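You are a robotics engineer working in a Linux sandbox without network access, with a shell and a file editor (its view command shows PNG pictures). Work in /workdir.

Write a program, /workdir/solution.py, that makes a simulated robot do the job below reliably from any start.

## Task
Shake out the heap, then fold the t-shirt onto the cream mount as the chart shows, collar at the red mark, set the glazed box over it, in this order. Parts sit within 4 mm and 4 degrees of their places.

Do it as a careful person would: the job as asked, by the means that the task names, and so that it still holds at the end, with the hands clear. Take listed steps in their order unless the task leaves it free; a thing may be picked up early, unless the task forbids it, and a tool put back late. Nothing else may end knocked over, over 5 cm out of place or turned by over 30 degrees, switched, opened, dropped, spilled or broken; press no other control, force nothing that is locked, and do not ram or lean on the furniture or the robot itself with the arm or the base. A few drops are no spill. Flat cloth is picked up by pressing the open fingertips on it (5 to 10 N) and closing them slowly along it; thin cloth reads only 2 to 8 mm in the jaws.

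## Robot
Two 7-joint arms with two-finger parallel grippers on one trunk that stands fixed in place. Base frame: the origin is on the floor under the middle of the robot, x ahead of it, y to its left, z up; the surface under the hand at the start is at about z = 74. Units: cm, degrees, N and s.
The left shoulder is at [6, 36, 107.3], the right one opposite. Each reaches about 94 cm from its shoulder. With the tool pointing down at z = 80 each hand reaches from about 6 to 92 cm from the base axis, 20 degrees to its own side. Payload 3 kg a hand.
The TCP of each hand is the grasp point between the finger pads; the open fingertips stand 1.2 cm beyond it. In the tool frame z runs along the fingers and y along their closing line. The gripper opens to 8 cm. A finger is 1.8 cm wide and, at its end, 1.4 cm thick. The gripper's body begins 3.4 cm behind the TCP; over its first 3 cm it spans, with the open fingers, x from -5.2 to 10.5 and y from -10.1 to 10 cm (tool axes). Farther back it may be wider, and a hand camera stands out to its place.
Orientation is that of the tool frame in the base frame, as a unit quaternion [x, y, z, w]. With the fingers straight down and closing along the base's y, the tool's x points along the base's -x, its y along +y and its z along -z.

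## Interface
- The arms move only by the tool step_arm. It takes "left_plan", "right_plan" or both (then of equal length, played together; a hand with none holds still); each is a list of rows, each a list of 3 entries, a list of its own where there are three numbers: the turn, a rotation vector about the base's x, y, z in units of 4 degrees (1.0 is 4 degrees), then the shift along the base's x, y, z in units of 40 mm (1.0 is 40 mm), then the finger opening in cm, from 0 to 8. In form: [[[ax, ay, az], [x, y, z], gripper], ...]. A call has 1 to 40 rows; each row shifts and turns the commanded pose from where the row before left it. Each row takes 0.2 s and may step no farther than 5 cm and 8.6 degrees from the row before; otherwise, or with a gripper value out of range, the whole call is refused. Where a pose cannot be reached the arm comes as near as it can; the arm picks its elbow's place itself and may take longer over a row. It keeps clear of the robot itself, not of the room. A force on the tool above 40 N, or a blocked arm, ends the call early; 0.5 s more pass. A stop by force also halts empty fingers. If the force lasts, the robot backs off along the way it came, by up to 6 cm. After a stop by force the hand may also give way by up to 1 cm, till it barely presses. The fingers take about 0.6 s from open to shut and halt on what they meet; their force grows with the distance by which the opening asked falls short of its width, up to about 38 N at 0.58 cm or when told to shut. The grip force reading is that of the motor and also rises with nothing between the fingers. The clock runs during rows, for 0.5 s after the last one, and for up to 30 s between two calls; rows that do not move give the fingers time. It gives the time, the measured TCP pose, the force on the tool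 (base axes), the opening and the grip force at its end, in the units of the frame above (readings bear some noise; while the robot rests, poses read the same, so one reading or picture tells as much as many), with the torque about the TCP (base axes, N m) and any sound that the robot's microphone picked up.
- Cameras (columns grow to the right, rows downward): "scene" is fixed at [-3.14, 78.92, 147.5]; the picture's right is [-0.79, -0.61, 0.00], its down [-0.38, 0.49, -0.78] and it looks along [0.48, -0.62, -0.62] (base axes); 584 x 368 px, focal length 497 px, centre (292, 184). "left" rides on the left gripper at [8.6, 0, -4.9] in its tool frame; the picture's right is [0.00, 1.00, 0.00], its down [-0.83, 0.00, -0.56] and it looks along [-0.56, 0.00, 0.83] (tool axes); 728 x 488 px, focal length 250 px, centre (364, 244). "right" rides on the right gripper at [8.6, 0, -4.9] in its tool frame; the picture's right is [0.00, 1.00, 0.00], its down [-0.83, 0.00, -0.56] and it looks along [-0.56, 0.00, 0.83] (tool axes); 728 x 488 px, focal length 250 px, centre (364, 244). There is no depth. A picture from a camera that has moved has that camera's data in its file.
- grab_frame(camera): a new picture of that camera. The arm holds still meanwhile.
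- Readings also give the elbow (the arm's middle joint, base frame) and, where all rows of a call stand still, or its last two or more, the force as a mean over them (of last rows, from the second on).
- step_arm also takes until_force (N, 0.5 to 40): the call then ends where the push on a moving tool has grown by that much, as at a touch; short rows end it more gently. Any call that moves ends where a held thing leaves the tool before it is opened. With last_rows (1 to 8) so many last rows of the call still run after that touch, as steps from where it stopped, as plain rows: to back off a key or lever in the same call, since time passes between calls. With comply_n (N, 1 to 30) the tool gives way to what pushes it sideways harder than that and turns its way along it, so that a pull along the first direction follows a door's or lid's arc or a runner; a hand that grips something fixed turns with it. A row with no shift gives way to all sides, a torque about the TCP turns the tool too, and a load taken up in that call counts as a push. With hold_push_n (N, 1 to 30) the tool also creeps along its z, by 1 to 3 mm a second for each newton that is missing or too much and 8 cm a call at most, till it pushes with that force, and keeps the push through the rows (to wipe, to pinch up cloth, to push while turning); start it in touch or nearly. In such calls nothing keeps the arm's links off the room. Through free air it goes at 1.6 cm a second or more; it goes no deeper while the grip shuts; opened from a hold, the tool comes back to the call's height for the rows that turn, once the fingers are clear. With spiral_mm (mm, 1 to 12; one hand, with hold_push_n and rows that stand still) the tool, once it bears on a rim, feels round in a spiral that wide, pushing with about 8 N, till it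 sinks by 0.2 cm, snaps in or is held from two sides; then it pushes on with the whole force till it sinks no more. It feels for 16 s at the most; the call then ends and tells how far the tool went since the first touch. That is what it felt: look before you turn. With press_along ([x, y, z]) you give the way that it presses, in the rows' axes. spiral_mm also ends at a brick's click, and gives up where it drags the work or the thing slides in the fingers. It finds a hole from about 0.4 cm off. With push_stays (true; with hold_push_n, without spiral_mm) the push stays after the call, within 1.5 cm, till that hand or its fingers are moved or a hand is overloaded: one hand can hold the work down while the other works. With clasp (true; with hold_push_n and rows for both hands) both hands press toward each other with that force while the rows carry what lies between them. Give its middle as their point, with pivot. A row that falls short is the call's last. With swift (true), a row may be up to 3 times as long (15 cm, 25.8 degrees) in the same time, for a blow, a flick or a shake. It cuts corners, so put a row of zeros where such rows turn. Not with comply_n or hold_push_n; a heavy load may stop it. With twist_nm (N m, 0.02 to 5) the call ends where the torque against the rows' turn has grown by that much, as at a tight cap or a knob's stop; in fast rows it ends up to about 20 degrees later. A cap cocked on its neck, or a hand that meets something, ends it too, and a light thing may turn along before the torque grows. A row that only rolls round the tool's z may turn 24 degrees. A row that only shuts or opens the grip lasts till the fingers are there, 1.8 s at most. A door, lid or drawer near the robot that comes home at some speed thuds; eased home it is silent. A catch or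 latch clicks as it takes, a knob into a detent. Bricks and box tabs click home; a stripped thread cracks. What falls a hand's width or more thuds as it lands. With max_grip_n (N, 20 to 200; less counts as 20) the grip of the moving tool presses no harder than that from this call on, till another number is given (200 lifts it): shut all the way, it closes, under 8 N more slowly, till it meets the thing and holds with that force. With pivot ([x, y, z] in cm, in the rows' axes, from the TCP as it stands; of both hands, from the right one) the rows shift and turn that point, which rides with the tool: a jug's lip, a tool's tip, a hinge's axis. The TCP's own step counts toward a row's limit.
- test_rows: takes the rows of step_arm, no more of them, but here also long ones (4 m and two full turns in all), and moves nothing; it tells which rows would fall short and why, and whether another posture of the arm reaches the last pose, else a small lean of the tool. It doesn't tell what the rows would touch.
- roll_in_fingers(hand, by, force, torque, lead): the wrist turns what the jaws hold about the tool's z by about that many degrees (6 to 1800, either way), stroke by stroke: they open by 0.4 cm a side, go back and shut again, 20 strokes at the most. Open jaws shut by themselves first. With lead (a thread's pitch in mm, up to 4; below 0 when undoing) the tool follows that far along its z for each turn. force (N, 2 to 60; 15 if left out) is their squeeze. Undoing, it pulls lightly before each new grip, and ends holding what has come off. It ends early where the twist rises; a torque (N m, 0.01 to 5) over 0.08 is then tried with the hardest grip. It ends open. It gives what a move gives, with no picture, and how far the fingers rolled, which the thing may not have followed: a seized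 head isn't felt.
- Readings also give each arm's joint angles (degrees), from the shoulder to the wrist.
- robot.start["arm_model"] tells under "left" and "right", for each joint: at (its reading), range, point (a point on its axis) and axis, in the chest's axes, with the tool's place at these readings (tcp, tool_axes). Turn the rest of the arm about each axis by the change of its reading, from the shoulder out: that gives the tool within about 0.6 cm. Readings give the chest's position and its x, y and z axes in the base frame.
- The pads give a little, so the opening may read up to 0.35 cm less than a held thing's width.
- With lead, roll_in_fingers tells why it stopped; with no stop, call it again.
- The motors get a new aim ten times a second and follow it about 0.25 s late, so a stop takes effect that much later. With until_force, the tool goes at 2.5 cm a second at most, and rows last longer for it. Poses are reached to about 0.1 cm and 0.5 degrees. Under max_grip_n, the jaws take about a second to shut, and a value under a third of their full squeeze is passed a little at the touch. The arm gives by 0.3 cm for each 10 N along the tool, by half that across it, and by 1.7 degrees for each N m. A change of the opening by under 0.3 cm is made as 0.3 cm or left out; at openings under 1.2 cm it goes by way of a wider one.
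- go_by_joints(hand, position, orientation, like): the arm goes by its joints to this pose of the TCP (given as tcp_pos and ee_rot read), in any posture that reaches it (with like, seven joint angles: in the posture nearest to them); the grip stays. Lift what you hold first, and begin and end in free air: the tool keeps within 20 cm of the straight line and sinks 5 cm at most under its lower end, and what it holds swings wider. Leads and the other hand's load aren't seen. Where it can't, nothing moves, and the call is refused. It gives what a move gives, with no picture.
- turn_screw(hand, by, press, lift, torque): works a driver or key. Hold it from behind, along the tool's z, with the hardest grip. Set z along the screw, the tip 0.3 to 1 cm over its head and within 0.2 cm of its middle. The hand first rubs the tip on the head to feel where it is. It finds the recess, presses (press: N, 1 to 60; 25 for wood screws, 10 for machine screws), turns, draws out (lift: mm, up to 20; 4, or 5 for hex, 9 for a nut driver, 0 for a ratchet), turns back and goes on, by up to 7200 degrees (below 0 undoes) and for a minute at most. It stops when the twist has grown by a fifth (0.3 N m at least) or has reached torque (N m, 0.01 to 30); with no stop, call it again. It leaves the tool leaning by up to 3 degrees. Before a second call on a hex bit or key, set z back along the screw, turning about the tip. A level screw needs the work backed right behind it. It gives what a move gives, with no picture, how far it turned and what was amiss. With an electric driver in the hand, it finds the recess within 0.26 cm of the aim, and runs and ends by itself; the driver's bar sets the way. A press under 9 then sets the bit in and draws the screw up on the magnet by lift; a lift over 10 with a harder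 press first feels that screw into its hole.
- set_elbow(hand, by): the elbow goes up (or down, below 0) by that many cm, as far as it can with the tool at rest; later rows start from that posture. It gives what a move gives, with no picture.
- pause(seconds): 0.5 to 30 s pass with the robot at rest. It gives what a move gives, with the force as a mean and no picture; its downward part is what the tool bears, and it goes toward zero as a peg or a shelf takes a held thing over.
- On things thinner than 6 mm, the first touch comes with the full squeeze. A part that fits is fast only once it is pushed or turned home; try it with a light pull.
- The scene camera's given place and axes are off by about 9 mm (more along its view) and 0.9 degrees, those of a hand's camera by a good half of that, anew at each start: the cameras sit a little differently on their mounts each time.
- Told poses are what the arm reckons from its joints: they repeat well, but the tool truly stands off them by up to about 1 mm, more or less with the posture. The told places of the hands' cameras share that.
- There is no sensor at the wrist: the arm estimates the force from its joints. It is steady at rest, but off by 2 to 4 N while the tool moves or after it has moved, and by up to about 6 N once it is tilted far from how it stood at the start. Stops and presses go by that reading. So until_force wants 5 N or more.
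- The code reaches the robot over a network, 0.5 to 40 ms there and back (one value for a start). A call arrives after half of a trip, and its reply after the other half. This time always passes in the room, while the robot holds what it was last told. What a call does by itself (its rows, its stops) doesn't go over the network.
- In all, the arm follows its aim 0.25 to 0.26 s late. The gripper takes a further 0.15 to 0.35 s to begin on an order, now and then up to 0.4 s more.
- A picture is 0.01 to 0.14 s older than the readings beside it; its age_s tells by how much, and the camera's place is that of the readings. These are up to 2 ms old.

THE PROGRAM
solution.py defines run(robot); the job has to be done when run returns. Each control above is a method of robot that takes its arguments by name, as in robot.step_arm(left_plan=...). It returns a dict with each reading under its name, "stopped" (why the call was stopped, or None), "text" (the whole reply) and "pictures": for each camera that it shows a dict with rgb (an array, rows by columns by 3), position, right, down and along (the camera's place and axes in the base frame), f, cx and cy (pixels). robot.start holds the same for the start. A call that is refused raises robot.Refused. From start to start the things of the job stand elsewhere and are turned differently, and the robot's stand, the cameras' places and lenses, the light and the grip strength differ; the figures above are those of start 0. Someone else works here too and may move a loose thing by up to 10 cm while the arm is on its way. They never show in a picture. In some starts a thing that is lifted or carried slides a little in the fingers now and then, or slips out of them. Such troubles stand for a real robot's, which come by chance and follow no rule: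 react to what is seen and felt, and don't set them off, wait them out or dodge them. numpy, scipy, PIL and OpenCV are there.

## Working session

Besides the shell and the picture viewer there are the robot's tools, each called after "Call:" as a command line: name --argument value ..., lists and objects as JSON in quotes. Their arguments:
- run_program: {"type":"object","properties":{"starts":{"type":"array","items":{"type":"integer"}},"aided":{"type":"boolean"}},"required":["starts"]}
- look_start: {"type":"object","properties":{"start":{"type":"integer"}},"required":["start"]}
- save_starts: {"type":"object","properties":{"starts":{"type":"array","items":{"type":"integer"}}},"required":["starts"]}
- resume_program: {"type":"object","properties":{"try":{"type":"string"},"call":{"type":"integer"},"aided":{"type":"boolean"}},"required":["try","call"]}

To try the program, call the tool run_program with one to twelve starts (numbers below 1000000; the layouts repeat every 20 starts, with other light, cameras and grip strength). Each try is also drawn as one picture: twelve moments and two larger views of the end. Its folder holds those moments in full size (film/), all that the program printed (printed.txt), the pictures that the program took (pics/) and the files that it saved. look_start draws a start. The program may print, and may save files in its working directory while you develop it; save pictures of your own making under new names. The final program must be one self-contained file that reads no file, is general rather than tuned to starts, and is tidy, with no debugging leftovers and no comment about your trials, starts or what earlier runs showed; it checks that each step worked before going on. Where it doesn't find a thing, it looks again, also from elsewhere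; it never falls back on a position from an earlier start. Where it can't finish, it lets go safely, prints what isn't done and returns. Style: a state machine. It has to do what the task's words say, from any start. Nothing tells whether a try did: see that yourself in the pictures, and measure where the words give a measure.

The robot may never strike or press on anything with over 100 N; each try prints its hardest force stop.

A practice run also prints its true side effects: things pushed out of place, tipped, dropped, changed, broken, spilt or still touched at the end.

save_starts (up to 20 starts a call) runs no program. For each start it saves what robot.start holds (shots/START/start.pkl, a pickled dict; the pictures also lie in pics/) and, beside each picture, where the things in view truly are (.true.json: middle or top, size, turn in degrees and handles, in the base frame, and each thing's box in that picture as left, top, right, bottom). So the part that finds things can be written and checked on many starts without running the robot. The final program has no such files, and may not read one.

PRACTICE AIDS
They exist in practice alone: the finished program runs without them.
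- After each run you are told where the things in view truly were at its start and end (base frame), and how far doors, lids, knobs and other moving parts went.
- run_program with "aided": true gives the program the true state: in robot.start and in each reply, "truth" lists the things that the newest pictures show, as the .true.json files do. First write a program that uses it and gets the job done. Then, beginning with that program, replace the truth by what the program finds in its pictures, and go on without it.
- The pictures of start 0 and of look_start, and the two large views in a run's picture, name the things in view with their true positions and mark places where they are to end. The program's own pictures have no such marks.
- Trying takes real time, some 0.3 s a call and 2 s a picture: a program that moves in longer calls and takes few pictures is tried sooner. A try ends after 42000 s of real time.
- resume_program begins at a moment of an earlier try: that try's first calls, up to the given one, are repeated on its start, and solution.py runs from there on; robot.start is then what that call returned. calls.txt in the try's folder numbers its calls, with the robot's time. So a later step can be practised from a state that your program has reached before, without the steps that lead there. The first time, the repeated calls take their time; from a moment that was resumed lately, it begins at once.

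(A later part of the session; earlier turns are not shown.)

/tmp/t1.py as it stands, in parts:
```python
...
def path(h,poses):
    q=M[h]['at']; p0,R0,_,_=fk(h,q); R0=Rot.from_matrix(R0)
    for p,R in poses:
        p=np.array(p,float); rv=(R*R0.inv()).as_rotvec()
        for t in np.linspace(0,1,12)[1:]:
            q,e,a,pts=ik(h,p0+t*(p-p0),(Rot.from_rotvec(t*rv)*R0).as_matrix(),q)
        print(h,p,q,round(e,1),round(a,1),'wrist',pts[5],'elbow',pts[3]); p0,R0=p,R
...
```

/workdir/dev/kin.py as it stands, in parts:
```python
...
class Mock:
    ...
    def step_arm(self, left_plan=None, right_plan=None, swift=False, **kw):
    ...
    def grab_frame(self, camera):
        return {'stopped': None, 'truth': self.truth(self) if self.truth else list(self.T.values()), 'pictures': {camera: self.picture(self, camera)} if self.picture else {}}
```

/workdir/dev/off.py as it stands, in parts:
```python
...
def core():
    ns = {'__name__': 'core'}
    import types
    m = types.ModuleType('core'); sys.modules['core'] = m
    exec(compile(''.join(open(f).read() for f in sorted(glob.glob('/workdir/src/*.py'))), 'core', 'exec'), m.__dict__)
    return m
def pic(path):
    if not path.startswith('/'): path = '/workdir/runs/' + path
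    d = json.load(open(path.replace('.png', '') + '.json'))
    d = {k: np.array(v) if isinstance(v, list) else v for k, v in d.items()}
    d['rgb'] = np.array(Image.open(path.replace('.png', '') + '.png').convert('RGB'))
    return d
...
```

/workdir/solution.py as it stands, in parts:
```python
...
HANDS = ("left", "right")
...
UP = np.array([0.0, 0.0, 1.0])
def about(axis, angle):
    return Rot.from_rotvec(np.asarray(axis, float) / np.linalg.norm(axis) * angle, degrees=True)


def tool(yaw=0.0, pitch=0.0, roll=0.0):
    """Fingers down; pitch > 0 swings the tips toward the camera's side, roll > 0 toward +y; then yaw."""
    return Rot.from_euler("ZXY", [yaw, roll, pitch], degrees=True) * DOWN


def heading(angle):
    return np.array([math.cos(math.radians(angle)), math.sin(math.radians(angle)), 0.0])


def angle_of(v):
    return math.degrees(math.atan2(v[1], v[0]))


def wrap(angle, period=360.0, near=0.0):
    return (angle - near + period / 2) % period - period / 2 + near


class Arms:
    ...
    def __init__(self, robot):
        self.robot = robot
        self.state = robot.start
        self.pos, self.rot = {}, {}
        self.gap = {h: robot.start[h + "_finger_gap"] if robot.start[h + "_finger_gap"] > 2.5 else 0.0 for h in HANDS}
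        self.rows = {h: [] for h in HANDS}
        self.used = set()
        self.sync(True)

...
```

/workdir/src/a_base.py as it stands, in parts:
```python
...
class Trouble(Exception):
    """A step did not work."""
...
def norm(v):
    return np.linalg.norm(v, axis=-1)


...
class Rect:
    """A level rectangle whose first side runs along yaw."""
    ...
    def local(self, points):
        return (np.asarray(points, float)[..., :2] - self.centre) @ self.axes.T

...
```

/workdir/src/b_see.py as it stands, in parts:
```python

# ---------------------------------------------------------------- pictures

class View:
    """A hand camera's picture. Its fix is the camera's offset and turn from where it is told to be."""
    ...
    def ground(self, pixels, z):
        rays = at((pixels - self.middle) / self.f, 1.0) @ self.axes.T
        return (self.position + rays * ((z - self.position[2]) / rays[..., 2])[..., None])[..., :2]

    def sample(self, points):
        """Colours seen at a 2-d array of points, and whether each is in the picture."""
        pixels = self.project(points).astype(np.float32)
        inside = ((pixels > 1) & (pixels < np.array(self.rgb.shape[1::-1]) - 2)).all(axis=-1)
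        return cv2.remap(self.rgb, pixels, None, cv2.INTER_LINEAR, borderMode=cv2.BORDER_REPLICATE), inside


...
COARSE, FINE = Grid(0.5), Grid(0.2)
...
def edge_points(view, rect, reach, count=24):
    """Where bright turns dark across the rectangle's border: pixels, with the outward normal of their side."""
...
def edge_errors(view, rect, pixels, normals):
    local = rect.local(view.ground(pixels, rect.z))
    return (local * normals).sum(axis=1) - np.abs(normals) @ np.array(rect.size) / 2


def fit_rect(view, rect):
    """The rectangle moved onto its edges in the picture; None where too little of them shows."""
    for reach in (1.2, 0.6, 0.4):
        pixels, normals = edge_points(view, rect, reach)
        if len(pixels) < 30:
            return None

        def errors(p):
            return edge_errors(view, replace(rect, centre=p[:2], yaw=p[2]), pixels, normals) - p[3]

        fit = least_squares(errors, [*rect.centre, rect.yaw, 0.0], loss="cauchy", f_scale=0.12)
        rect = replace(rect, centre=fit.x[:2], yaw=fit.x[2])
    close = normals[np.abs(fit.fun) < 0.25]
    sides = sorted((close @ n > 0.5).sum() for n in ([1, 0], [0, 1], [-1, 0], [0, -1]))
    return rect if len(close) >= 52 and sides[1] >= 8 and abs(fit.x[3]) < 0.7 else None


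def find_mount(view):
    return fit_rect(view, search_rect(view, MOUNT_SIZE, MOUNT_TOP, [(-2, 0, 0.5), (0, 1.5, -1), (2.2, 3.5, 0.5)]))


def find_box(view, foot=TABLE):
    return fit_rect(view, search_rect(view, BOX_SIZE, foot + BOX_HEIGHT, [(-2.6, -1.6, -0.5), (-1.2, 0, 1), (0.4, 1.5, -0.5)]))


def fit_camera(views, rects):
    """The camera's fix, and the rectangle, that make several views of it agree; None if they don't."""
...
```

View /workdir/pics/t.png

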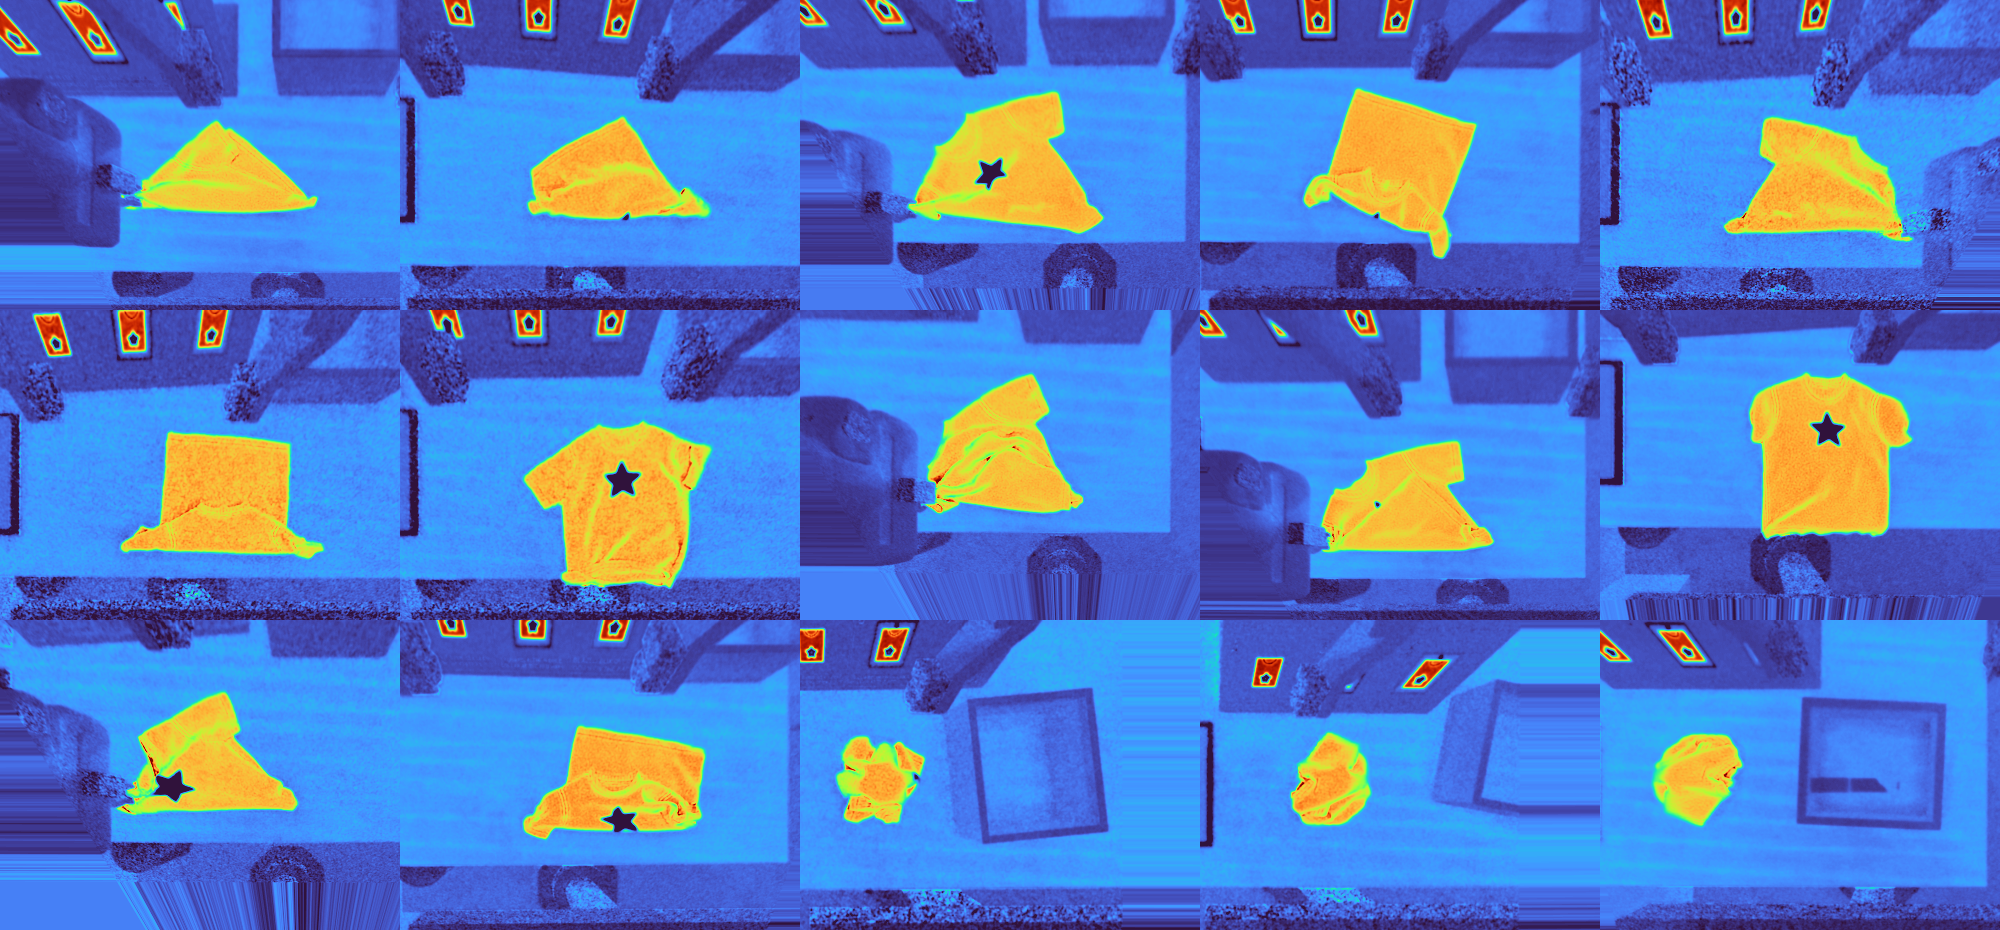

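```bash
cd /workdir; python3 - <<'EOF'
p='src/b_see.py'; s=open(p).read()
old=s[s.index("def fit_rect(view, rect):"):s.index("def find_mount")]
new='''def fit_rect(view, rect, sides=3):
    """The rectangle moved onto its edges in the picture; None where fewer of its sides show."""
    for reach in (1.2, 0.6, 0.4):
        pixels, normals = edge_points(view, rect, reach)
        if len(pixels) < 14:
            return None

        def errors(p):
            return np.append(edge_errors(view, replace(rect, centre=p[:2], yaw=p[2]), pixels, normals) - p[3], p[3])

        fit = least_squares(errors, [*rect.centre, rect.yaw, 0.0], loss="cauchy", f_scale=0.12)
        rect = replace(rect, centre=fit.x[:2], yaw=fit.x[2])
    close = normals[np.abs(fit.fun[:-1]) < 0.2]
    shown = np.array([(close @ n > 0.5).sum() >= 8 for n in ([1, 0], [0, 1], [-1, 0], [0, -1])])
    return rect if shown.sum() >= sides and shown[::2].any() and shown[1::2].any() and abs(fit.x[3]) < 0.7 else None


'''
s=s.replace(old,new)
s+='''

def rim_heights(views, box):
    """The heights of the rim's four corners, from views taken from different places."""
    edges = [edge_points(view, box, 0.9) for view in views]

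    def errors(p):
        rect, parts = replace(box, centre=p[:2], yaw=p[2]), []
        for view, (pixels, normals) in zip(views, edges):
            z = p[3] + rect.local(view.ground(pixels, p[3])) @ p[4:6]
            parts.append(edge_errors(view, replace(rect, z=z), pixels, normals) - p[6])
        return np.concatenate(parts)

    p = least_squares(errors, [*box.centre, box.yaw, box.z, 0, 0, 0], loss="cauchy", f_scale=0.08).x
    corners = np.array([[1, 1], [1, -1], [-1, 1], [-1, -1]]) * np.array(box.size) / 2
    return replace(box, centre=p[:2], yaw=p[2]), p[3] + corners @ p[4:6]


def wood_mask(view):
    """The bare table top on the coarse grid; cloth lying on it counts too."""
    colours, inside = view.sample(at(COARSE.points, TABLE))
    warmth = np.log(colours[..., 0] / colours[..., 2])
    below = inside & (norm(COARSE.points - view.position[:2]) < 26)
    wood = np.median(warmth[below & (warmth > 0.35) & (warmth < 0.85)])
    mask = (inside & (warmth > wood - 0.13) & (colours[..., 1] > 30)).astype(np.uint8)
    return cv2.morphologyEx(mask, cv2.MORPH_OPEN, np.ones((3, 3), np.uint8)) > 0


def largest(mask):
    count, labels, stats, _ = cv2.connectedComponentsWithStats(mask.astype(np.uint8), connectivity=4)
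    return labels == 1 + stats[1:, cv2.CC_STAT_AREA].argmax() if count > 1 else mask


def table_edges(views):
    """The x of the table's front edge, the y of its right end and the x of its back edge."""
    top = largest(sum(wood_mask(view).astype(int) for view in views) >= 2)
    xs, ys = COARSE.points[:, 0, 0], COARSE.points[0, :, 1]
    front = np.median(xs[top.argmax(axis=0)][top.sum(axis=0) > 20])
    right = np.median(ys[top.argmax(axis=1)][top.sum(axis=1) > 20])
    corner = (ys > right + 2) & (ys < right + 16)
    return front, right, np.percentile(xs[::-1][top[::-1].argmax(axis=0)][corner], 70)


def free_depth(view, front, y_low, y_high):
    """The x at which the first thing stands behind the free strip of table between two y."""
    xs, ys = COARSE.points[:, 0, 0], COARSE.points[0, :, 1]
    taken = ~wood_mask(view)[:, (ys > y_low) & (ys < y_high)]
    taken[xs < front + 28] = False
    return np.percentile(xs[taken.argmax(axis=0)], 20) - COARSE.cell / 2
'''
open(p,'w').write(s)
EOF
cat > src/d_move.py <<'EOF'


# ---------------------------------------------------------------- motion

def pose(xy, z, yaw, pitch=0.0, roll=0.0):
    return np.array([xy[0], xy[1], z, yaw, pitch, roll], float)


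def moved(start, x=0.0, y=0.0, z=0.0):
    return start + [x, y, z, 0, 0, 0]


def camera_over(xy, z, yaw=0.0, pitch=22.0):
    """The pose that puts a hand's camera at this place, with the fingers out of its view of what is below."""
    return pose(xy, z, yaw, pitch) - np.append(tool(yaw, pitch).apply([8.6, 0, -4.9]), [0, 0, 0])


class Arms:
    """Queues rows for both hands and plays them. A pose is x, y, z, yaw, pitch and roll."""

    def __init__(self, robot):
        self.robot, self.reading = robot, robot.start
        self.pose = {hand: np.zeros(6) for hand in HANDS}
        self.gap = {hand: min(8.0, self.read(hand, "finger_gap")) for hand in HANDS}
        self.forget()

    def read(self, hand, name):
        return self.reading[f"{hand}_{name}"]

    def forget(self):
        """Drops the queued rows and goes on from where the hands are."""
        self.rows, self.used = [], set()
        for hand in HANDS:
            yaw, roll, pitch = (Rot.from_quat(self.read(hand, "ee_rot")) * tool().inv()).as_euler("ZXY", degrees=True)
            self.pose[hand] = np.array([*self.read(hand, "tcp_pos"), wrap(yaw, near=self.pose[hand][3]), pitch, roll])

    def row(self, poses, gap=None):
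        entry = {}
        for hand in HANDS:
            old, new = self.pose[hand], poses.get(hand, self.pose[hand])
            if gap is not None and hand in poses:
                self.gap[hand] = float(gap)
            turn = (tool(*new[3:]) * tool(*old[3:]).inv()).as_rotvec(degrees=True)
            entry[hand] = [(turn / 4).tolist(), ((new[:3] - old[:3]) / 4).tolist(), self.gap[hand]]
            self.pose[hand] = new
        self.rows.append(entry)
        self.used |= set(poses)
        return self

    def line(self, poses, gap=None, step=7.0, turn=16.0):
        starts = {hand: self.pose[hand] for hand in poses}
        changes = {hand: poses[hand] - starts[hand] for hand in poses}
        rows = max(math.ceil(max(norm(c[:3]) / step, norm(c[3:]) / turn, 0.5)) for c in changes.values())
        for share in np.arange(1, rows + 1) / rows:
            self.row({hand: starts[hand] + share * changes[hand] for hand in poses}, gap)
        return self

    def shift(self, hands, gap=None, step=7.0, **by):
        return self.line({hand: moved(self.pose[hand], **by) for hand in hands}, gap, step)

    def still(self, hands, gap=None, rows=1):
        for _ in range(rows):
            self.row({hand: self.pose[hand] for hand in hands}, gap)
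        return self

    def plans(self, rows):
        return {f"{hand}_plan": [row[hand] for row in rows] for hand in self.used}

    def reachable(self):
        return "fall short" not in self.robot.test_rows(**self.plans(self.rows[:40]))["text"]

    def play(self, **options):
        """Runs the queued rows; raises Trouble where they are stopped or the hands don't arrive."""
        goals = {hand: self.pose[hand] for hand in self.used}
        self.send(options)
        if not options and self.missed(goals):
            self.line(goals, step=3.0, turn=6.0).send({})
            if self.missed(goals):
                raise Trouble("a hand did not reach its place")

    def missed(self, goals):
        return any(norm((self.pose[h] - goal)[:3]) > 1.2 or norm((self.pose[h] - goal)[3:]) > 5 for h, goal in goals.items())

    def send(self, options):
        try:
            for first in range(0, len(self.rows), 40):
                plans = self.plans(self.rows[first:first + 40])
                swift = any(norm(turn) > 2.14 or norm(shift) > 1.24 for plan in plans.values() for turn, shift, _ in plan)
                self.reading = self.robot.step_arm(**plans, **options, **({"swift": True} if swift else {}))
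                if self.reading["stopped"]:
                    raise Trouble(self.reading["stopped"])
        except self.robot.Refused as refusal:
            raise Trouble(str(refusal)) from refusal
        finally:
            self.forget()
EOF
cat > src/e_job.py <<'EOF'


# ---------------------------------------------------------------- the job

class Job:
    """Each state is a method that does one step, checks it and returns the next state."""

    def __init__(self, robot):
        self.robot, self.arms = robot, Arms(robot)
        self.fix = {hand: np.zeros(6) for hand in HANDS}

    # ---- looking

    def view(self, hand):
        return View(self.robot.grab_frame(camera=hand)["pictures"][hand], self.fix[hand])

    def travel(self, poses, gap=None):
        """Queues a way to these poses that stays above what stands on the table."""
        arms, safe = self.arms, TABLE + 13
        low = [hand for hand in poses if arms.pose[hand][2] < safe - 1]
        if low:
            arms.line({hand: moved(arms.pose[hand], z=safe - arms.pose[hand][2]) for hand in low}, step=4.5)
        arms.line({hand: moved(p, z=max(0.0, safe - p[2])) for hand, p in poses.items()}, gap)
        if any(p[2] < safe for p in poses.values()):
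            arms.line(poses, step=4.5)
        return arms

    def look(self, hand, where, **others):
        self.travel({hand: where, **others}, gap=8).still([hand]).play()
        return self.view(hand)

    def find(self, hand, finder, near, height, name):
        """Looks for a rectangle from above a place, then from round about it."""
        for offset in ((0, 0), (6, 14), (6, -14), (-8, 0)):
            rect = finder(self.look(hand, camera_over(np.add(near, offset), height)))
            if rect:
                return rect
        raise Trouble(f"the {name} is not to be seen")

    def calibrate(self, hand, rect):
        """Learns how the hand's camera sits from three sides of a rectangle; returns that and the views."""
        views = [self.look(hand, camera_over(rect.centre, rect.z + height, -SIDE[hand] * yaw))
                 for yaw, height in ((170, 31), (85, 24), (0, 31))]
        rects = [fit_rect(view, rect) for view in views]
        found = all(rects) and fit_camera(views, rects)
        if not found:
            raise Trouble(f"the {hand} camera's views do not agree")
        self.fix[hand] = found[0]
        return found[1], views

    # ---- the box

    def grip_wall(self, hand, box, normal, yaw):
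        """Takes the rim in the middle of the wall that faces this way; returns the box as last seen."""
        arms = self.arms

        def grip(seen, lift, pitch=0.0):
            facing = wrap(seen.yaw, 90, normal)
            depth = np.abs(seen.axes @ heading(facing)) @ seen.size / 2 - BOX_WALL / 2
            return pose(seen.centre + depth * heading(facing), seen.z + 0.15 + lift, wrap(facing + 90, 180, yaw), pitch)

        self.travel({hand: grip(box, 5, 34)}, gap=4).still([hand]).play()
        box = fit_rect(self.view(hand), box, sides=2)
        if not box:
            raise Trouble("the box is no longer where it was seen")
        arms.line({hand: grip(box, 3)}).still([hand]).play()
        arms.line({hand: grip(box, 0)}, step=0.8).still([hand]).still([hand], gap=0).play()
        if abs(arms.read(hand, "finger_gap") - BOX_WALL) > 0.4:
            raise Trouble("the rim is not between the fingers")
        return box

    def slide_box(self, hand, box, route):
        """Slides the gripped box through (centre, turn from its first yaw) waypoints."""
        start, arm = self.arms.pose[hand], self.arms.pose[hand][:2] - box.centre
        here = np.append(box.centre, 0.0)
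        for centre, turn in route:
            there = np.append(centre, turn)
            rows = math.ceil(max(norm((there - here)[:2]) / 2.5, abs(there[2] - here[2]) / 7, 0.5))
            for x, y, angle in np.linspace(here, there, rows + 1)[1:]:
                self.arms.row({hand: pose([x, y] + norm(arm) * heading(angle_of(arm) + angle), start[2], start[3] + angle)})
            here = there
        self.arms.play()
        if self.arms.read(hand, "finger_gap") < 0.6:
            raise Trouble("the box slipped from the fingers")
        return replace(box, centre=here[:2], yaw=box.yaw + here[2])

    def leave_box(self, hand):
        self.arms.still([hand], gap=3.5).shift([hand], z=5, step=2.5).play()

    def survey(self):
        self.travel({"left": camera_over((45, 50), TABLE + 44), "right": camera_over((45, -10), TABLE + 44)}, gap=8).play()
        self.mount, _ = self.calibrate("left", self.find("left", find_mount, (45, 50), TABLE + 44, "mount"))
        self.box, views = self.calibrate("right", self.find("right", find_box, (45, -10), TABLE + 44, "box"))
        self.front, self.right, self.back = table_edges(views)
        self.middle = max(self.right + 25, min(4.0, self.mount.centre[1] - 45))
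        return self.park_box

    def park_box(self):
        """Slides the box into the far right corner, which frees the table for the shirt."""
        spot = np.array([self.back - BOX_SIZE[1] / 2 - 1.5, self.right + 8.5])
        box = self.find("right", find_box, self.box.centre, TABLE + 38, "box")
        if norm(box.centre - spot) > 4:
            turn = wrap(90 - box.yaw, 180)
            box = self.grip_wall("right", box, 180 - turn, 90 - turn)
            route = [(spot, turn)]
            if box.centre[0] < spot[0] - 15:
                bay = np.array([self.front + 15.5, self.right + 11])
                route = [(bay, 0), (bay, turn), ((bay[0], spot[1]), turn), *route]
            else:
                route = [((box.centre[0], spot[1]), turn), *route]
            box = self.slide_box("right", box, route)
            self.leave_box("right")
        view = self.look("right", camera_over((self.front + 22, self.middle - 10), TABLE + 42, pitch=10))
        self.box = fit_rect(view, box, sides=2)
        if not self.box:
            self.box = box
            raise Trouble("the box is not in the corner")
        self.far = free_depth(view, self.front, self.right + 3, self.middle + 28)
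        return self.shake_out

    def fetch_box(self):
        """Slides the box out of its corner to where the left hand can take its long wall."""
        box = self.find("right", find_box, (min(self.box.centre[0], self.front + 36), self.box.centre[1]), TABLE + 40, "box")
        if box.centre[0] > self.front + 22:
            normal = wrap(box.yaw, 90, 180)
            turn = wrap(-box.yaw, 180, -45)
            box = self.grip_wall("right", box, normal, 90)
            bay = np.array([self.front + 15.5, self.right + 11])
            box = self.slide_box("right", box, [((bay[0], box.centre[1]), 0), (bay, 0), (bay, turn), (bay + [1, 12], turn)])
            self.leave_box("right")
        self.box = box
        return self.set_box

    def tilted(self, foot, z, yaw, angle):
        """The left hand's pose when the box stands on its right lower edge, whose middle is at foot."""
        offset = (about(UP, yaw) * about([1, 0, 0], angle)).apply([0, BOX_SIZE[1] - BOX_WALL / 2, BOX_HEIGHT + 0.15])
        return {"left": pose(foot + offset[:2], z + offset[2], yaw, 0, angle)}

    def set_box(self):
        """The rim gives too little hold to carry the box level: it is tipped up, carried hanging and tipped down."""
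        arms, steep = self.arms, 70
        self.travel({"right": pose((self.front + 8, self.right - 12), TABLE + 30, 20)}).play()
        mount = self.mount = self.find("left", find_mount, self.mount.centre, TABLE + 31, "mount")
        box = self.find("left", find_box, self.box.centre, TABLE + 38, "box")
        box = self.grip_wall("left", box, wrap(box.yaw, 180) + 90, 0)
        yaw = wrap(mount.yaw, 180)
        across = heading(yaw + 90)
        beside = mount.centre - 27 * across - 4 * heading(yaw)
        self.slide_box("left", box, [(beside, wrap(yaw - box.yaw, 180))])
        foot, seat = beside - across * BOX_SIZE[1] / 2, mount.centre - across * BOX_SIZE[1] / 2
        for angle in (1.5, 4, 8, *range(13, steep, 6), steep):
            arms.row(self.tilted(foot, TABLE - 0.15 * min(1, angle / 8), yaw, angle))
        arms.play()
        arms.line(self.tilted(foot, BACK_TOP + 1, yaw, steep), step=0.7)
        arms.line(self.tilted(seat + 0.3 * across, BACK_TOP + 1, yaw, steep), step=2.0).play()
        for angle in (*range(steep, 10, -4), 8, 6):
            height, inward = np.interp(angle, [25, 58, steep], [-0.2, 0, 0.7]), np.interp(angle, [10, 30], [0, 0.3])
            arms.row(self.tilted(seat + inward * across, BACK_TOP + height, yaw, angle))
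        arms.play()
        self.seat_box(seat, yaw)
        return self.check_box

    def seat_box(self, seat, yaw):
        """Stirs the slightly tipped box in a shrinking spiral, so that it drops round the mount, and lowers it."""
        arms = self.arms
        for share in np.linspace(0, 1, 20):
            arms.row(self.tilted(seat + (0.5 - 0.35 * share) * heading(-90 + 855 * share), BACK_TOP - 0.2, yaw, 6))
        for angle in (6, 4.5, 3, 2, 1, 0.4, 0.4):
            arms.row(self.tilted(seat, BACK_TOP - 0.2 * angle / 6, yaw, angle))
        arms.play()
        self.leave_box("left")
        self.box = Rect(seat + heading(yaw + 90) * BOX_SIZE[1] / 2, yaw, BOX_SIZE, BACK_TOP + BOX_HEIGHT)

    def check_box(self):
        views = [self.look("left", camera_over(self.box.centre + offset, self.box.z + 24)) for offset in ((-4, 8), (4, 0), (-4, -8))]
        self.box, heights = rim_heights(views, self.box)
        print("   seated?", self.box.centre.round(2), round(self.box.yaw, 2), heights.round(2))
        return None
EOF
cat > dev/hooks.py <<'EOF'


# ================================================================ development hooks
import os, re, time
START = int(re.search(r"start(\d+)", os.getcwd()).group(1)) if "start" in os.getcwd() else -1
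T0 = time.time()
TRUTH = {}


def truth(name):
    return next((t for n, t in TRUTH.items() if name in n), None)


def say(job, *a):
    print("t=%.1f w=%d" % (job.arms.reading["time"], time.time() - T0), *a, flush=True)


def hands_line(arms, hands=HANDS):
    return " | ".join("%s %s F%s g%.2f/%.0f" % (h[0], np.round(arms.pose[h], 1).tolist(), arms.read(h, "contact_force"), arms.read(h, "finger_gap"), arms.read(h, "finger_force")) for h in HANDS if h in hands)


class Spy:
    def __init__(self, robot):
        self.robot, self.start, self.Refused, self.calls = robot, robot.start, robot.Refused, 0
        self.log = open("log.txt", "w")
        for t in robot.start.get("truth") or []:
            TRUTH[t["name"]] = t

    def __getattr__(self, name):
        def call(**kw):
            self.calls += 1
            r = getattr(self.robot, name)(**kw)
            for t in r.get("truth") or []:
                TRUTH[t["name"]] = t
            if name == "grab_frame":
                self.log.write("%d frame %s %s\n" % (self.calls, kw["camera"], [{k: v for k, v in t.items() if k in ("centre", "yaw", "tilt", "own_corners", "neck", "lies_open", "top_z", "corners")} for t in r.get("truth") or [] if "chart" not in t["name"] and "tray" not in t["name"] and "back" not in t["name"]]))
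            elif name == "test_rows":
                self.log.write("%d test %s\n" % (self.calls, r["text"][:300]))
            else:
                notes = [l for l in r["text"].split("\n") if not re.match(r"(time|left_|right_|chest)", l)]
                self.log.write("%d t=%.1f w=%d n=%d %s %s %s\n" % (self.calls, r["time"], time.time() - T0, len(kw.get("left_plan") or kw.get("right_plan") or []), [k for k in kw if "plan" not in k], " | ".join("%s %s F%s M%s g%.2f/%.0f J%s" % (h[0], r[h + "_tcp_pos"], r[h + "_contact_force"], r[h + "_moment"], r[h + "_finger_gap"], r[h + "_finger_force"], np.round(r[h + "_joint angles"]).astype(int).tolist()) for h in HANDS if h + "_plan" in kw), notes or ""))
            self.log.flush()
            return r
        return call
EOF
cat > dev/exp_b2.py <<'EOF'


class Dev(Job):
    def shake_out(self):
        say(self, "fix", self.fix["left"].round(2), self.fix["right"].round(2))
        say(self, "mount err", (self.mount.centre - truth("cream")["centre"][:2]).round(2), round(self.mount.yaw, 2), "box err", (self.box.centre - truth("glazed")["centre"][:2]).round(2), truth("glazed")["yaw"])
        m = np.array(truth("cream")["centre"])
        say(self, "table", self.front - m[0], self.right - m[1], self.back - m[0], "far", round(self.far - m[0], 1), "true", truth("chart")["centre"][0] - 9.65 - m[0], "box", (self.box.centre - m[:2]).round(1))
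        a, hc = self.arms, truth("shirt")["centre"]
        if START < 30:
            for pitch, sep in ((-15, 13), (-15, 11), (-8, 11), (0, 13)):
                try:
                    self.travel({h: pose((self.front + 3, 4 + SIDE[h] * 12), 88, -90 * SIDE[h], pitch) for h in HANDS}, gap=4)
                    a.line({h: pose((self.front + 3, 4 + SIDE[h] * sep / 2), 88, -90 * SIDE[h], pitch) for h in HANDS}, step=1.0).play()
                    say(self, "close", pitch, sep, hands_line(a)); self.robot.grab_frame(camera="scene")
                except Trouble as e:
                    say(self, "close", pitch, sep, e)
            self.travel({"right": pose((40, -20), 105, 0)}).play()
        self.travel({"left": pose(hc, 90, 0)}, gap=6).line({"left": pose(hc, 77.5, 0)}, step=4).still(["left"], gap=0)
        a.line({"left": pose(hc, 108, 0)}).line({"left": pose(m[:2] + (0, 5), 108, 0)}).line({"left": pose(m[:2] + (28, 8), 105, 0)}).line({"left": pose(m[:2] + (28, 8), 87, 0)}).still(["left"], gap=6)
        a.line({"left": pose(m[:2] + (10, 0), 108, 0)}).play()
        return self.fetch_box


def run(robot):
    job = Dev(Spy(robot))
    state = job.survey
    while state:
        try:
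            name, state = state.__name__, state()
            say(job, name, "done")
        except Trouble as e:
            say(job, "TROUBLE", state.__name__, e, hands_line(job.arms))
            job.view("left"); job.view("right")
            return
EOF
cat > dev/mk.sh <<'EOF'
#!/bin/bash
cd /workdir; cat src/*.py dev/hooks.py dev/$1 > solution.py; python3 -m pyflakes solution.py 2>/dev/null; python3 -c "import ast;ast.parse(open('solution.py').read())"; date
EOF
chmod +x dev/mk.sh; dev/mk.sh exp_b2.py
cat > /tmp/t.py <<'EOF'
import sys; sys.path.insert(0,'/workdir/dev')
from off import *
C=core()
for s in (0,1,2,4,6,8,9,11,12,13,16,23):
    T=truth(s)
    v=C.View(pic(f'006_start{s}/pics/002_right'),np.zeros(6))
    m=C.find_mount(C.View(pic(f'006_start{s}/pics/003_left'),np.zeros(6))).centre
    print(s, bool(C.find_box(v)), (np.array(C.table_edges([v,v]))-m[[0,1,0]]).round(1))
EOF
python3 /tmp/t.py
```

```text
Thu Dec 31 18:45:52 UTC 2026
0 True [-21.6 -90.7  38.9]
1 True [-21.1 -90.3  39.9]
2 True [-20.4 -89.8  40.1]
4 True [-20.5 -89.1  40.5]
6 True [-20.8 -89.9  40.7]
8 True [-20.7 -91.8  42.8]
9 True [-22.  -89.8  39.5]
11 True [-20.5 -89.5  39.5]
12 True [-19.6 -89.8  41.4]
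13 True [-21.2 -89.8  41.3]
16 True [-20.7 -89.9  39.8]
23 True [-20.5 -90.2  40.5]
```

```bash
cd /workdir; ls; ls src dev runs | head -100; wc -l src/*.py dev/*.py
```

```text
dev
pics
runs
shots
solution.py
src
start0
dev:
base.py
exp1.py
exp_b2.py
exp_box.py
exp_k.py
hooks.py
kin.py
m.py
mk.sh
off.py
pick.py

runs:
002_start0
003_start0
004_start0
004_start12
004_start16
004_start2
004_start5
004_start7
005_start12
005_start16
005_start23
005_start28
005_start7
006_start0
006_start1
006_start11
006_start12
006_start13
006_start16
006_start2
006_start23
006_start4
006_start6
006_start8
006_start9
007_start0
008_start1

src:
a_base.py
b_see.py
d_move.py
e_job.py
   86 src/a_base.py
  184 src/b_see.py
   95 src/d_move.py
  178 src/e_job.py
  113 dev/base.py
  269 dev/exp1.py
   35 dev/exp_b2.py
   73 dev/exp_box.py
   43 dev/exp_k.py
   44 dev/hooks.py
   73 dev/kin.py
   24 dev/m.py
   27 dev/off.py
   20 dev/pick.py
 1264 total
```

```bash
cd /workdir; cat src/a_base.py src/b_see.py
```

```text
"""Shake out a t-shirt, fold it onto the mount of a box frame and set the glazed box over it.

Units are cm, degrees, N and s, in the base frame. The shirt is spread on the table with its hem
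toward the robot, folded there as the chart shows, and turned over as it is laid on the mount.
"""
import math
from dataclasses import dataclass, replace

import cv2
import numpy as np
from scipy.optimize import least_squares
from scipy.spatial.transform import Rotation as Rot

HANDS = ("left", "right")
SIDE = {"left": 1, "right": -1}
OTHER = {"left": "right", "right": "left"}
UP = np.array([0.0, 0.0, 1.0])

TABLE = 74.0
BACK_TOP = TABLE + 0.9
MOUNT_TOP = TABLE + 1.5
MOUNT_SIZE = (22.0, 19.0)
BOX_SIZE = (24.8, 21.8)
BOX_HEIGHT = 7.0
BOX_WALL = 1.2


class Trouble(Exception):
    """A step did not work."""


# ---------------------------------------------------------------- geometry

def about(axis, angle):
    return Rot.from_rotvec(np.asarray(axis, float) / np.linalg.norm(axis) * angle, degrees=True)


def tool(yaw=0.0, pitch=0.0, roll=0.0):
    """Fingers down, camera toward the robot. Pitch swings the tips to -x, roll to +y; then yaw."""
    return Rot.from_euler("ZXY", [yaw, roll, pitch], degrees=True) * Rot.from_quat([0, 1, 0, 0])


def heading(angle):
    return np.array([math.cos(math.radians(angle)), math.sin(math.radians(angle))])


def angle_of(v):
    return math.degrees(math.atan2(v[1], v[0]))


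def wrap(angle, period=360.0, near=0.0):
    return (angle - near + period / 2) % period - period / 2 + near


def norm(v):
    return np.linalg.norm(v, axis=-1)


def at(xy, z):
    xy = np.asarray(xy, float)[..., :2]
    return np.concatenate([xy, np.full(xy.shape[:-1] + (1,), z)], axis=-1)


@dataclass
class Rect:
    """A level rectangle whose first side runs along yaw."""
    centre: np.ndarray
    yaw: float
    size: tuple
    z: float

    @property
    def axes(self):
        return np.array([heading(self.yaw), heading(self.yaw + 90)])

    def world(self, local):
        return self.centre + np.asarray(local, float) @ self.axes

    def local(self, points):
        return (np.asarray(points, float)[..., :2] - self.centre) @ self.axes.T

    def border(self, count):
        """Points along the four sides and their outward normals, in the rectangle's own axes."""
        half, along = np.array(self.size) / 2, np.linspace(-0.88, 0.88, count)[:, None]
        normals = np.array([[1.0, 0], [0, 1], [-1, 0], [0, -1]])
        return np.vstack([(n + along * n[::-1]) * half for n in normals]), np.repeat(normals, count, axis=0)


# ---------------------------------------------------------------- pictures

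class View:
    """A hand camera's picture. Its fix is the camera's offset and turn from where it is told to be."""

    def __init__(self, picture, fix):
        self.picture = picture
        self.rgb = cv2.GaussianBlur(picture["rgb"].astype(np.float32), (0, 0), 0.8) + 4.0
        self.f, self.middle = picture["f"], np.array([picture["cx"], picture["cy"]]) - 0.5
        self.correct(fix)

    def correct(self, fix):
        told = np.array([self.picture[k] for k in ("right", "down", "along")]).T
        self.position = self.picture["position"] + told @ fix[:3]
        self.axes = told @ Rot.from_rotvec(fix[3:], degrees=True).as_matrix()

    def project(self, points):
        local = (points - self.position) @ self.axes
        return self.f * local[..., :2] / np.maximum(local[..., 2:], 1e-3) + self.middle

    def ground(self, pixels, z):
        rays = at((pixels - self.middle) / self.f, 1.0) @ self.axes.T
        return (self.position + rays * ((z - self.position[2]) / rays[..., 2])[..., None])[..., :2]

    def sample(self, points):
        """Colours seen at a 2-d array of points, and whether each is in the picture."""
        pixels = self.project(points).astype(np.float32)
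        inside = ((pixels > 1) & (pixels < np.array(self.rgb.shape[1::-1]) - 2)).all(axis=-1)
        return cv2.remap(self.rgb, pixels, None, cv2.INTER_LINEAR, borderMode=cv2.BORDER_REPLICATE), inside


class Grid:
    """A map of the table seen from above: rows run along x, columns along y."""

    def __init__(self, cell):
        self.cell, self.origin = cell, np.array([5.0, -45.0])
        self.points = self.world(np.moveaxis(np.indices((int(95 / cell), int(155 / cell))), 0, -1))

    def world(self, cells):
        return self.origin + self.cell * np.asarray(cells, float)

    def outline(self, mask):
        contour = max(cv2.findContours(mask.astype(np.uint8), cv2.RETR_EXTERNAL, cv2.CHAIN_APPROX_NONE)[0], key=len)
        return self.world(contour[:, 0, ::-1])


COARSE, FINE = Grid(0.5), Grid(0.2)


def search_rect(view, size, z, bands):
    """The level rectangle that best matches bands of (from, to, weight), measured outward from its edge."""
    colours, inside = view.sample(at(COARSE.points, z))
    blue = np.log(colours[..., 2])
    blue = np.where(inside, blue, np.median(blue[inside])).astype(np.float32)
    reach = int((norm(np.array(size)) / 2 + 4) / COARSE.cell)
    offsets = (np.moveaxis(np.indices((2 * reach + 1,) * 2), 0, -1) - reach) * COARSE.cell
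    best_score, best = -np.inf, None
    for yaw in range(-90, 90, 4):
        rect = Rect(np.zeros(2), yaw, size, z)
        outward = np.abs(rect.local(offsets)) - np.array(size) / 2
        halves = []
        for axis in (0, 1):
            masks = [(outward[..., axis] >= a) & (outward[..., axis] < b) & (outward[..., 1 - axis] < 0) for a, b, _ in bands]
            kernel = sum(weight * mask / mask.sum() for mask, (_, _, weight) in zip(masks, bands))
            halves.append(cv2.filter2D(blue, -1, kernel.astype(np.float32)))
        score = np.minimum(*halves) + 0.3 * np.maximum(*halves)
        cell = np.unravel_index(score.argmax(), score.shape)
        if score[cell] > best_score:
            best_score, best = score[cell], replace(rect, centre=COARSE.world(cell))
    return best


def edge_points(view, rect, reach, count=24):
    """Where bright turns dark across the rectangle's border: pixels, with the outward normal of their side."""
    spots, normals = rect.border(count)
    steps = np.arange(-reach - 0.25, reach + 0.25, 0.03)
    colours, inside = view.sample(at(rect.world(spots[:, None] + steps[:, None] * normals[:, None]), rect.z))
    blue = colours[..., 2]
    fall = blue[:, :-12] - blue[:, 12:]
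    peak, rows = fall.argmax(axis=1), np.arange(len(spots))
    near = np.abs(np.arange(fall.shape[1]) - peak[:, None]) < 12
    weights = np.maximum(fall - 0.6 * fall[rows, peak][:, None], 1e-6) * near
    offsets = (weights * steps[6:-6]).sum(axis=1) / weights.sum(axis=1)
    good = inside.all(axis=1) & (fall[rows, peak] > 0.1 * blue[rows, peak])
    return view.project(at(rect.world(spots + offsets[:, None] * normals), rect.z))[good], normals[good]


def edge_errors(view, rect, pixels, normals):
    local = rect.local(view.ground(pixels, rect.z))
    return (local * normals).sum(axis=1) - np.abs(normals) @ np.array(rect.size) / 2


def fit_rect(view, rect, sides=3):
    """The rectangle moved onto its edges in the picture; None where fewer of its sides show."""
    for reach in (1.2, 0.6, 0.4):
        pixels, normals = edge_points(view, rect, reach)
        if len(pixels) < 14:
            return None

        def errors(p):
            return np.append(edge_errors(view, replace(rect, centre=p[:2], yaw=p[2]), pixels, normals) - p[3], p[3])

        fit = least_squares(errors, [*rect.centre, rect.yaw, 0.0], loss="cauchy", f_scale=0.12)
        rect = replace(rect, centre=fit.x[:2], yaw=fit.x[2])
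    close = normals[np.abs(fit.fun[:-1]) < 0.2]
    shown = np.array([(close @ n > 0.5).sum() >= 8 for n in ([1, 0], [0, 1], [-1, 0], [0, -1])])
    return rect if shown.sum() >= sides and shown[::2].any() and shown[1::2].any() and abs(fit.x[3]) < 0.7 else None


def find_mount(view):
    return fit_rect(view, search_rect(view, MOUNT_SIZE, MOUNT_TOP, [(-2, 0, 0.5), (0, 1.5, -1), (2.2, 3.5, 0.5)]))


def find_box(view, foot=TABLE):
    return fit_rect(view, search_rect(view, BOX_SIZE, foot + BOX_HEIGHT, [(-2.6, -1.6, -0.5), (-1.2, 0, 1), (0.4, 1.5, -0.5)]))


def fit_camera(views, rects):
    """The camera's fix, and the rectangle, that make several views of it agree; None if they don't."""
    edges = [edge_points(view, rect, 0.4) for view, rect in zip(views, rects)]

    def errors(p):
        rect, parts = replace(rects[0], centre=p[6:8], yaw=p[8]), [0.1 * p[:6], p[9:]]
        for view, edge in zip(views, edges):
            view.correct(p[:6])
            parts.append(edge_errors(view, rect, *edge) - p[9] * (view.position[2] - rect.z) / 30)
        return np.concatenate(parts)

    guess = [*np.zeros(6), *np.mean([rect.centre for rect in rects], axis=0), rects[0].yaw, 0.0]
    fit = least_squares(errors, least_squares(errors, guess, loss="soft_l1", f_scale=0.2).x, loss="cauchy", f_scale=0.05)
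    if np.median(np.abs(fit.fun)) > 0.07 or np.abs(fit.x[:6]).max() > 2.5:
        return None
    return fit.x[:6], replace(rects[0], centre=fit.x[6:8], yaw=fit.x[8])


def rim_heights(views, box):
    """The heights of the rim's four corners, from views taken from different places."""
    edges = [edge_points(view, box, 0.9) for view in views]

    def errors(p):
        rect, parts = replace(box, centre=p[:2], yaw=p[2]), []
        for view, (pixels, normals) in zip(views, edges):
            z = p[3] + rect.local(view.ground(pixels, p[3])) @ p[4:6]
            parts.append(edge_errors(view, replace(rect, z=z), pixels, normals) - p[6])
        return np.concatenate(parts)

    p = least_squares(errors, [*box.centre, box.yaw, box.z, 0, 0, 0], loss="cauchy", f_scale=0.08).x
    corners = np.array([[1, 1], [1, -1], [-1, 1], [-1, -1]]) * np.array(box.size) / 2
    return replace(box, centre=p[:2], yaw=p[2]), p[3] + corners @ p[4:6]


def wood_mask(view):
    """The bare table top on the coarse grid; cloth lying on it counts too."""
    colours, inside = view.sample(at(COARSE.points, TABLE))
    warmth = np.log(colours[..., 0] / colours[..., 2])
    below = inside & (norm(COARSE.points - view.position[:2]) < 26)
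    wood = np.median(warmth[below & (warmth > 0.35) & (warmth < 0.85)])
    mask = (inside & (warmth > wood - 0.13) & (colours[..., 1] > 30)).astype(np.uint8)
    return cv2.morphologyEx(mask, cv2.MORPH_OPEN, np.ones((3, 3), np.uint8)) > 0


def largest(mask):
    count, labels, stats, _ = cv2.connectedComponentsWithStats(mask.astype(np.uint8), connectivity=4)
    return labels == 1 + stats[1:, cv2.CC_STAT_AREA].argmax() if count > 1 else mask


def table_edges(views):
    """The x of the table's front edge, the y of its right end and the x of its back edge."""
    top = largest(sum(wood_mask(view).astype(int) for view in views) >= 2)
    xs, ys = COARSE.points[:, 0, 0], COARSE.points[0, :, 1]
    front = np.median(xs[top.argmax(axis=0)][top.sum(axis=0) > 20])
    right = np.median(ys[top.argmax(axis=1)][top.sum(axis=1) > 20])
    corner = (ys > right + 2) & (ys < right + 16)
    return front, right, np.percentile(xs[::-1][top[::-1].argmax(axis=0)][corner], 70)


def free_depth(view, front, y_low, y_high):
    """The x at which the first thing stands behind the free strip of table between two y."""
    xs, ys = COARSE.points[:, 0, 0], COARSE.points[0, :, 1]
    taken = ~wood_mask(view)[:, (ys > y_low) & (ys < y_high)]
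    taken[xs < front + 28] = False
    return np.percentile(xs[taken.argmax(axis=0)], 20) - COARSE.cell / 2
```

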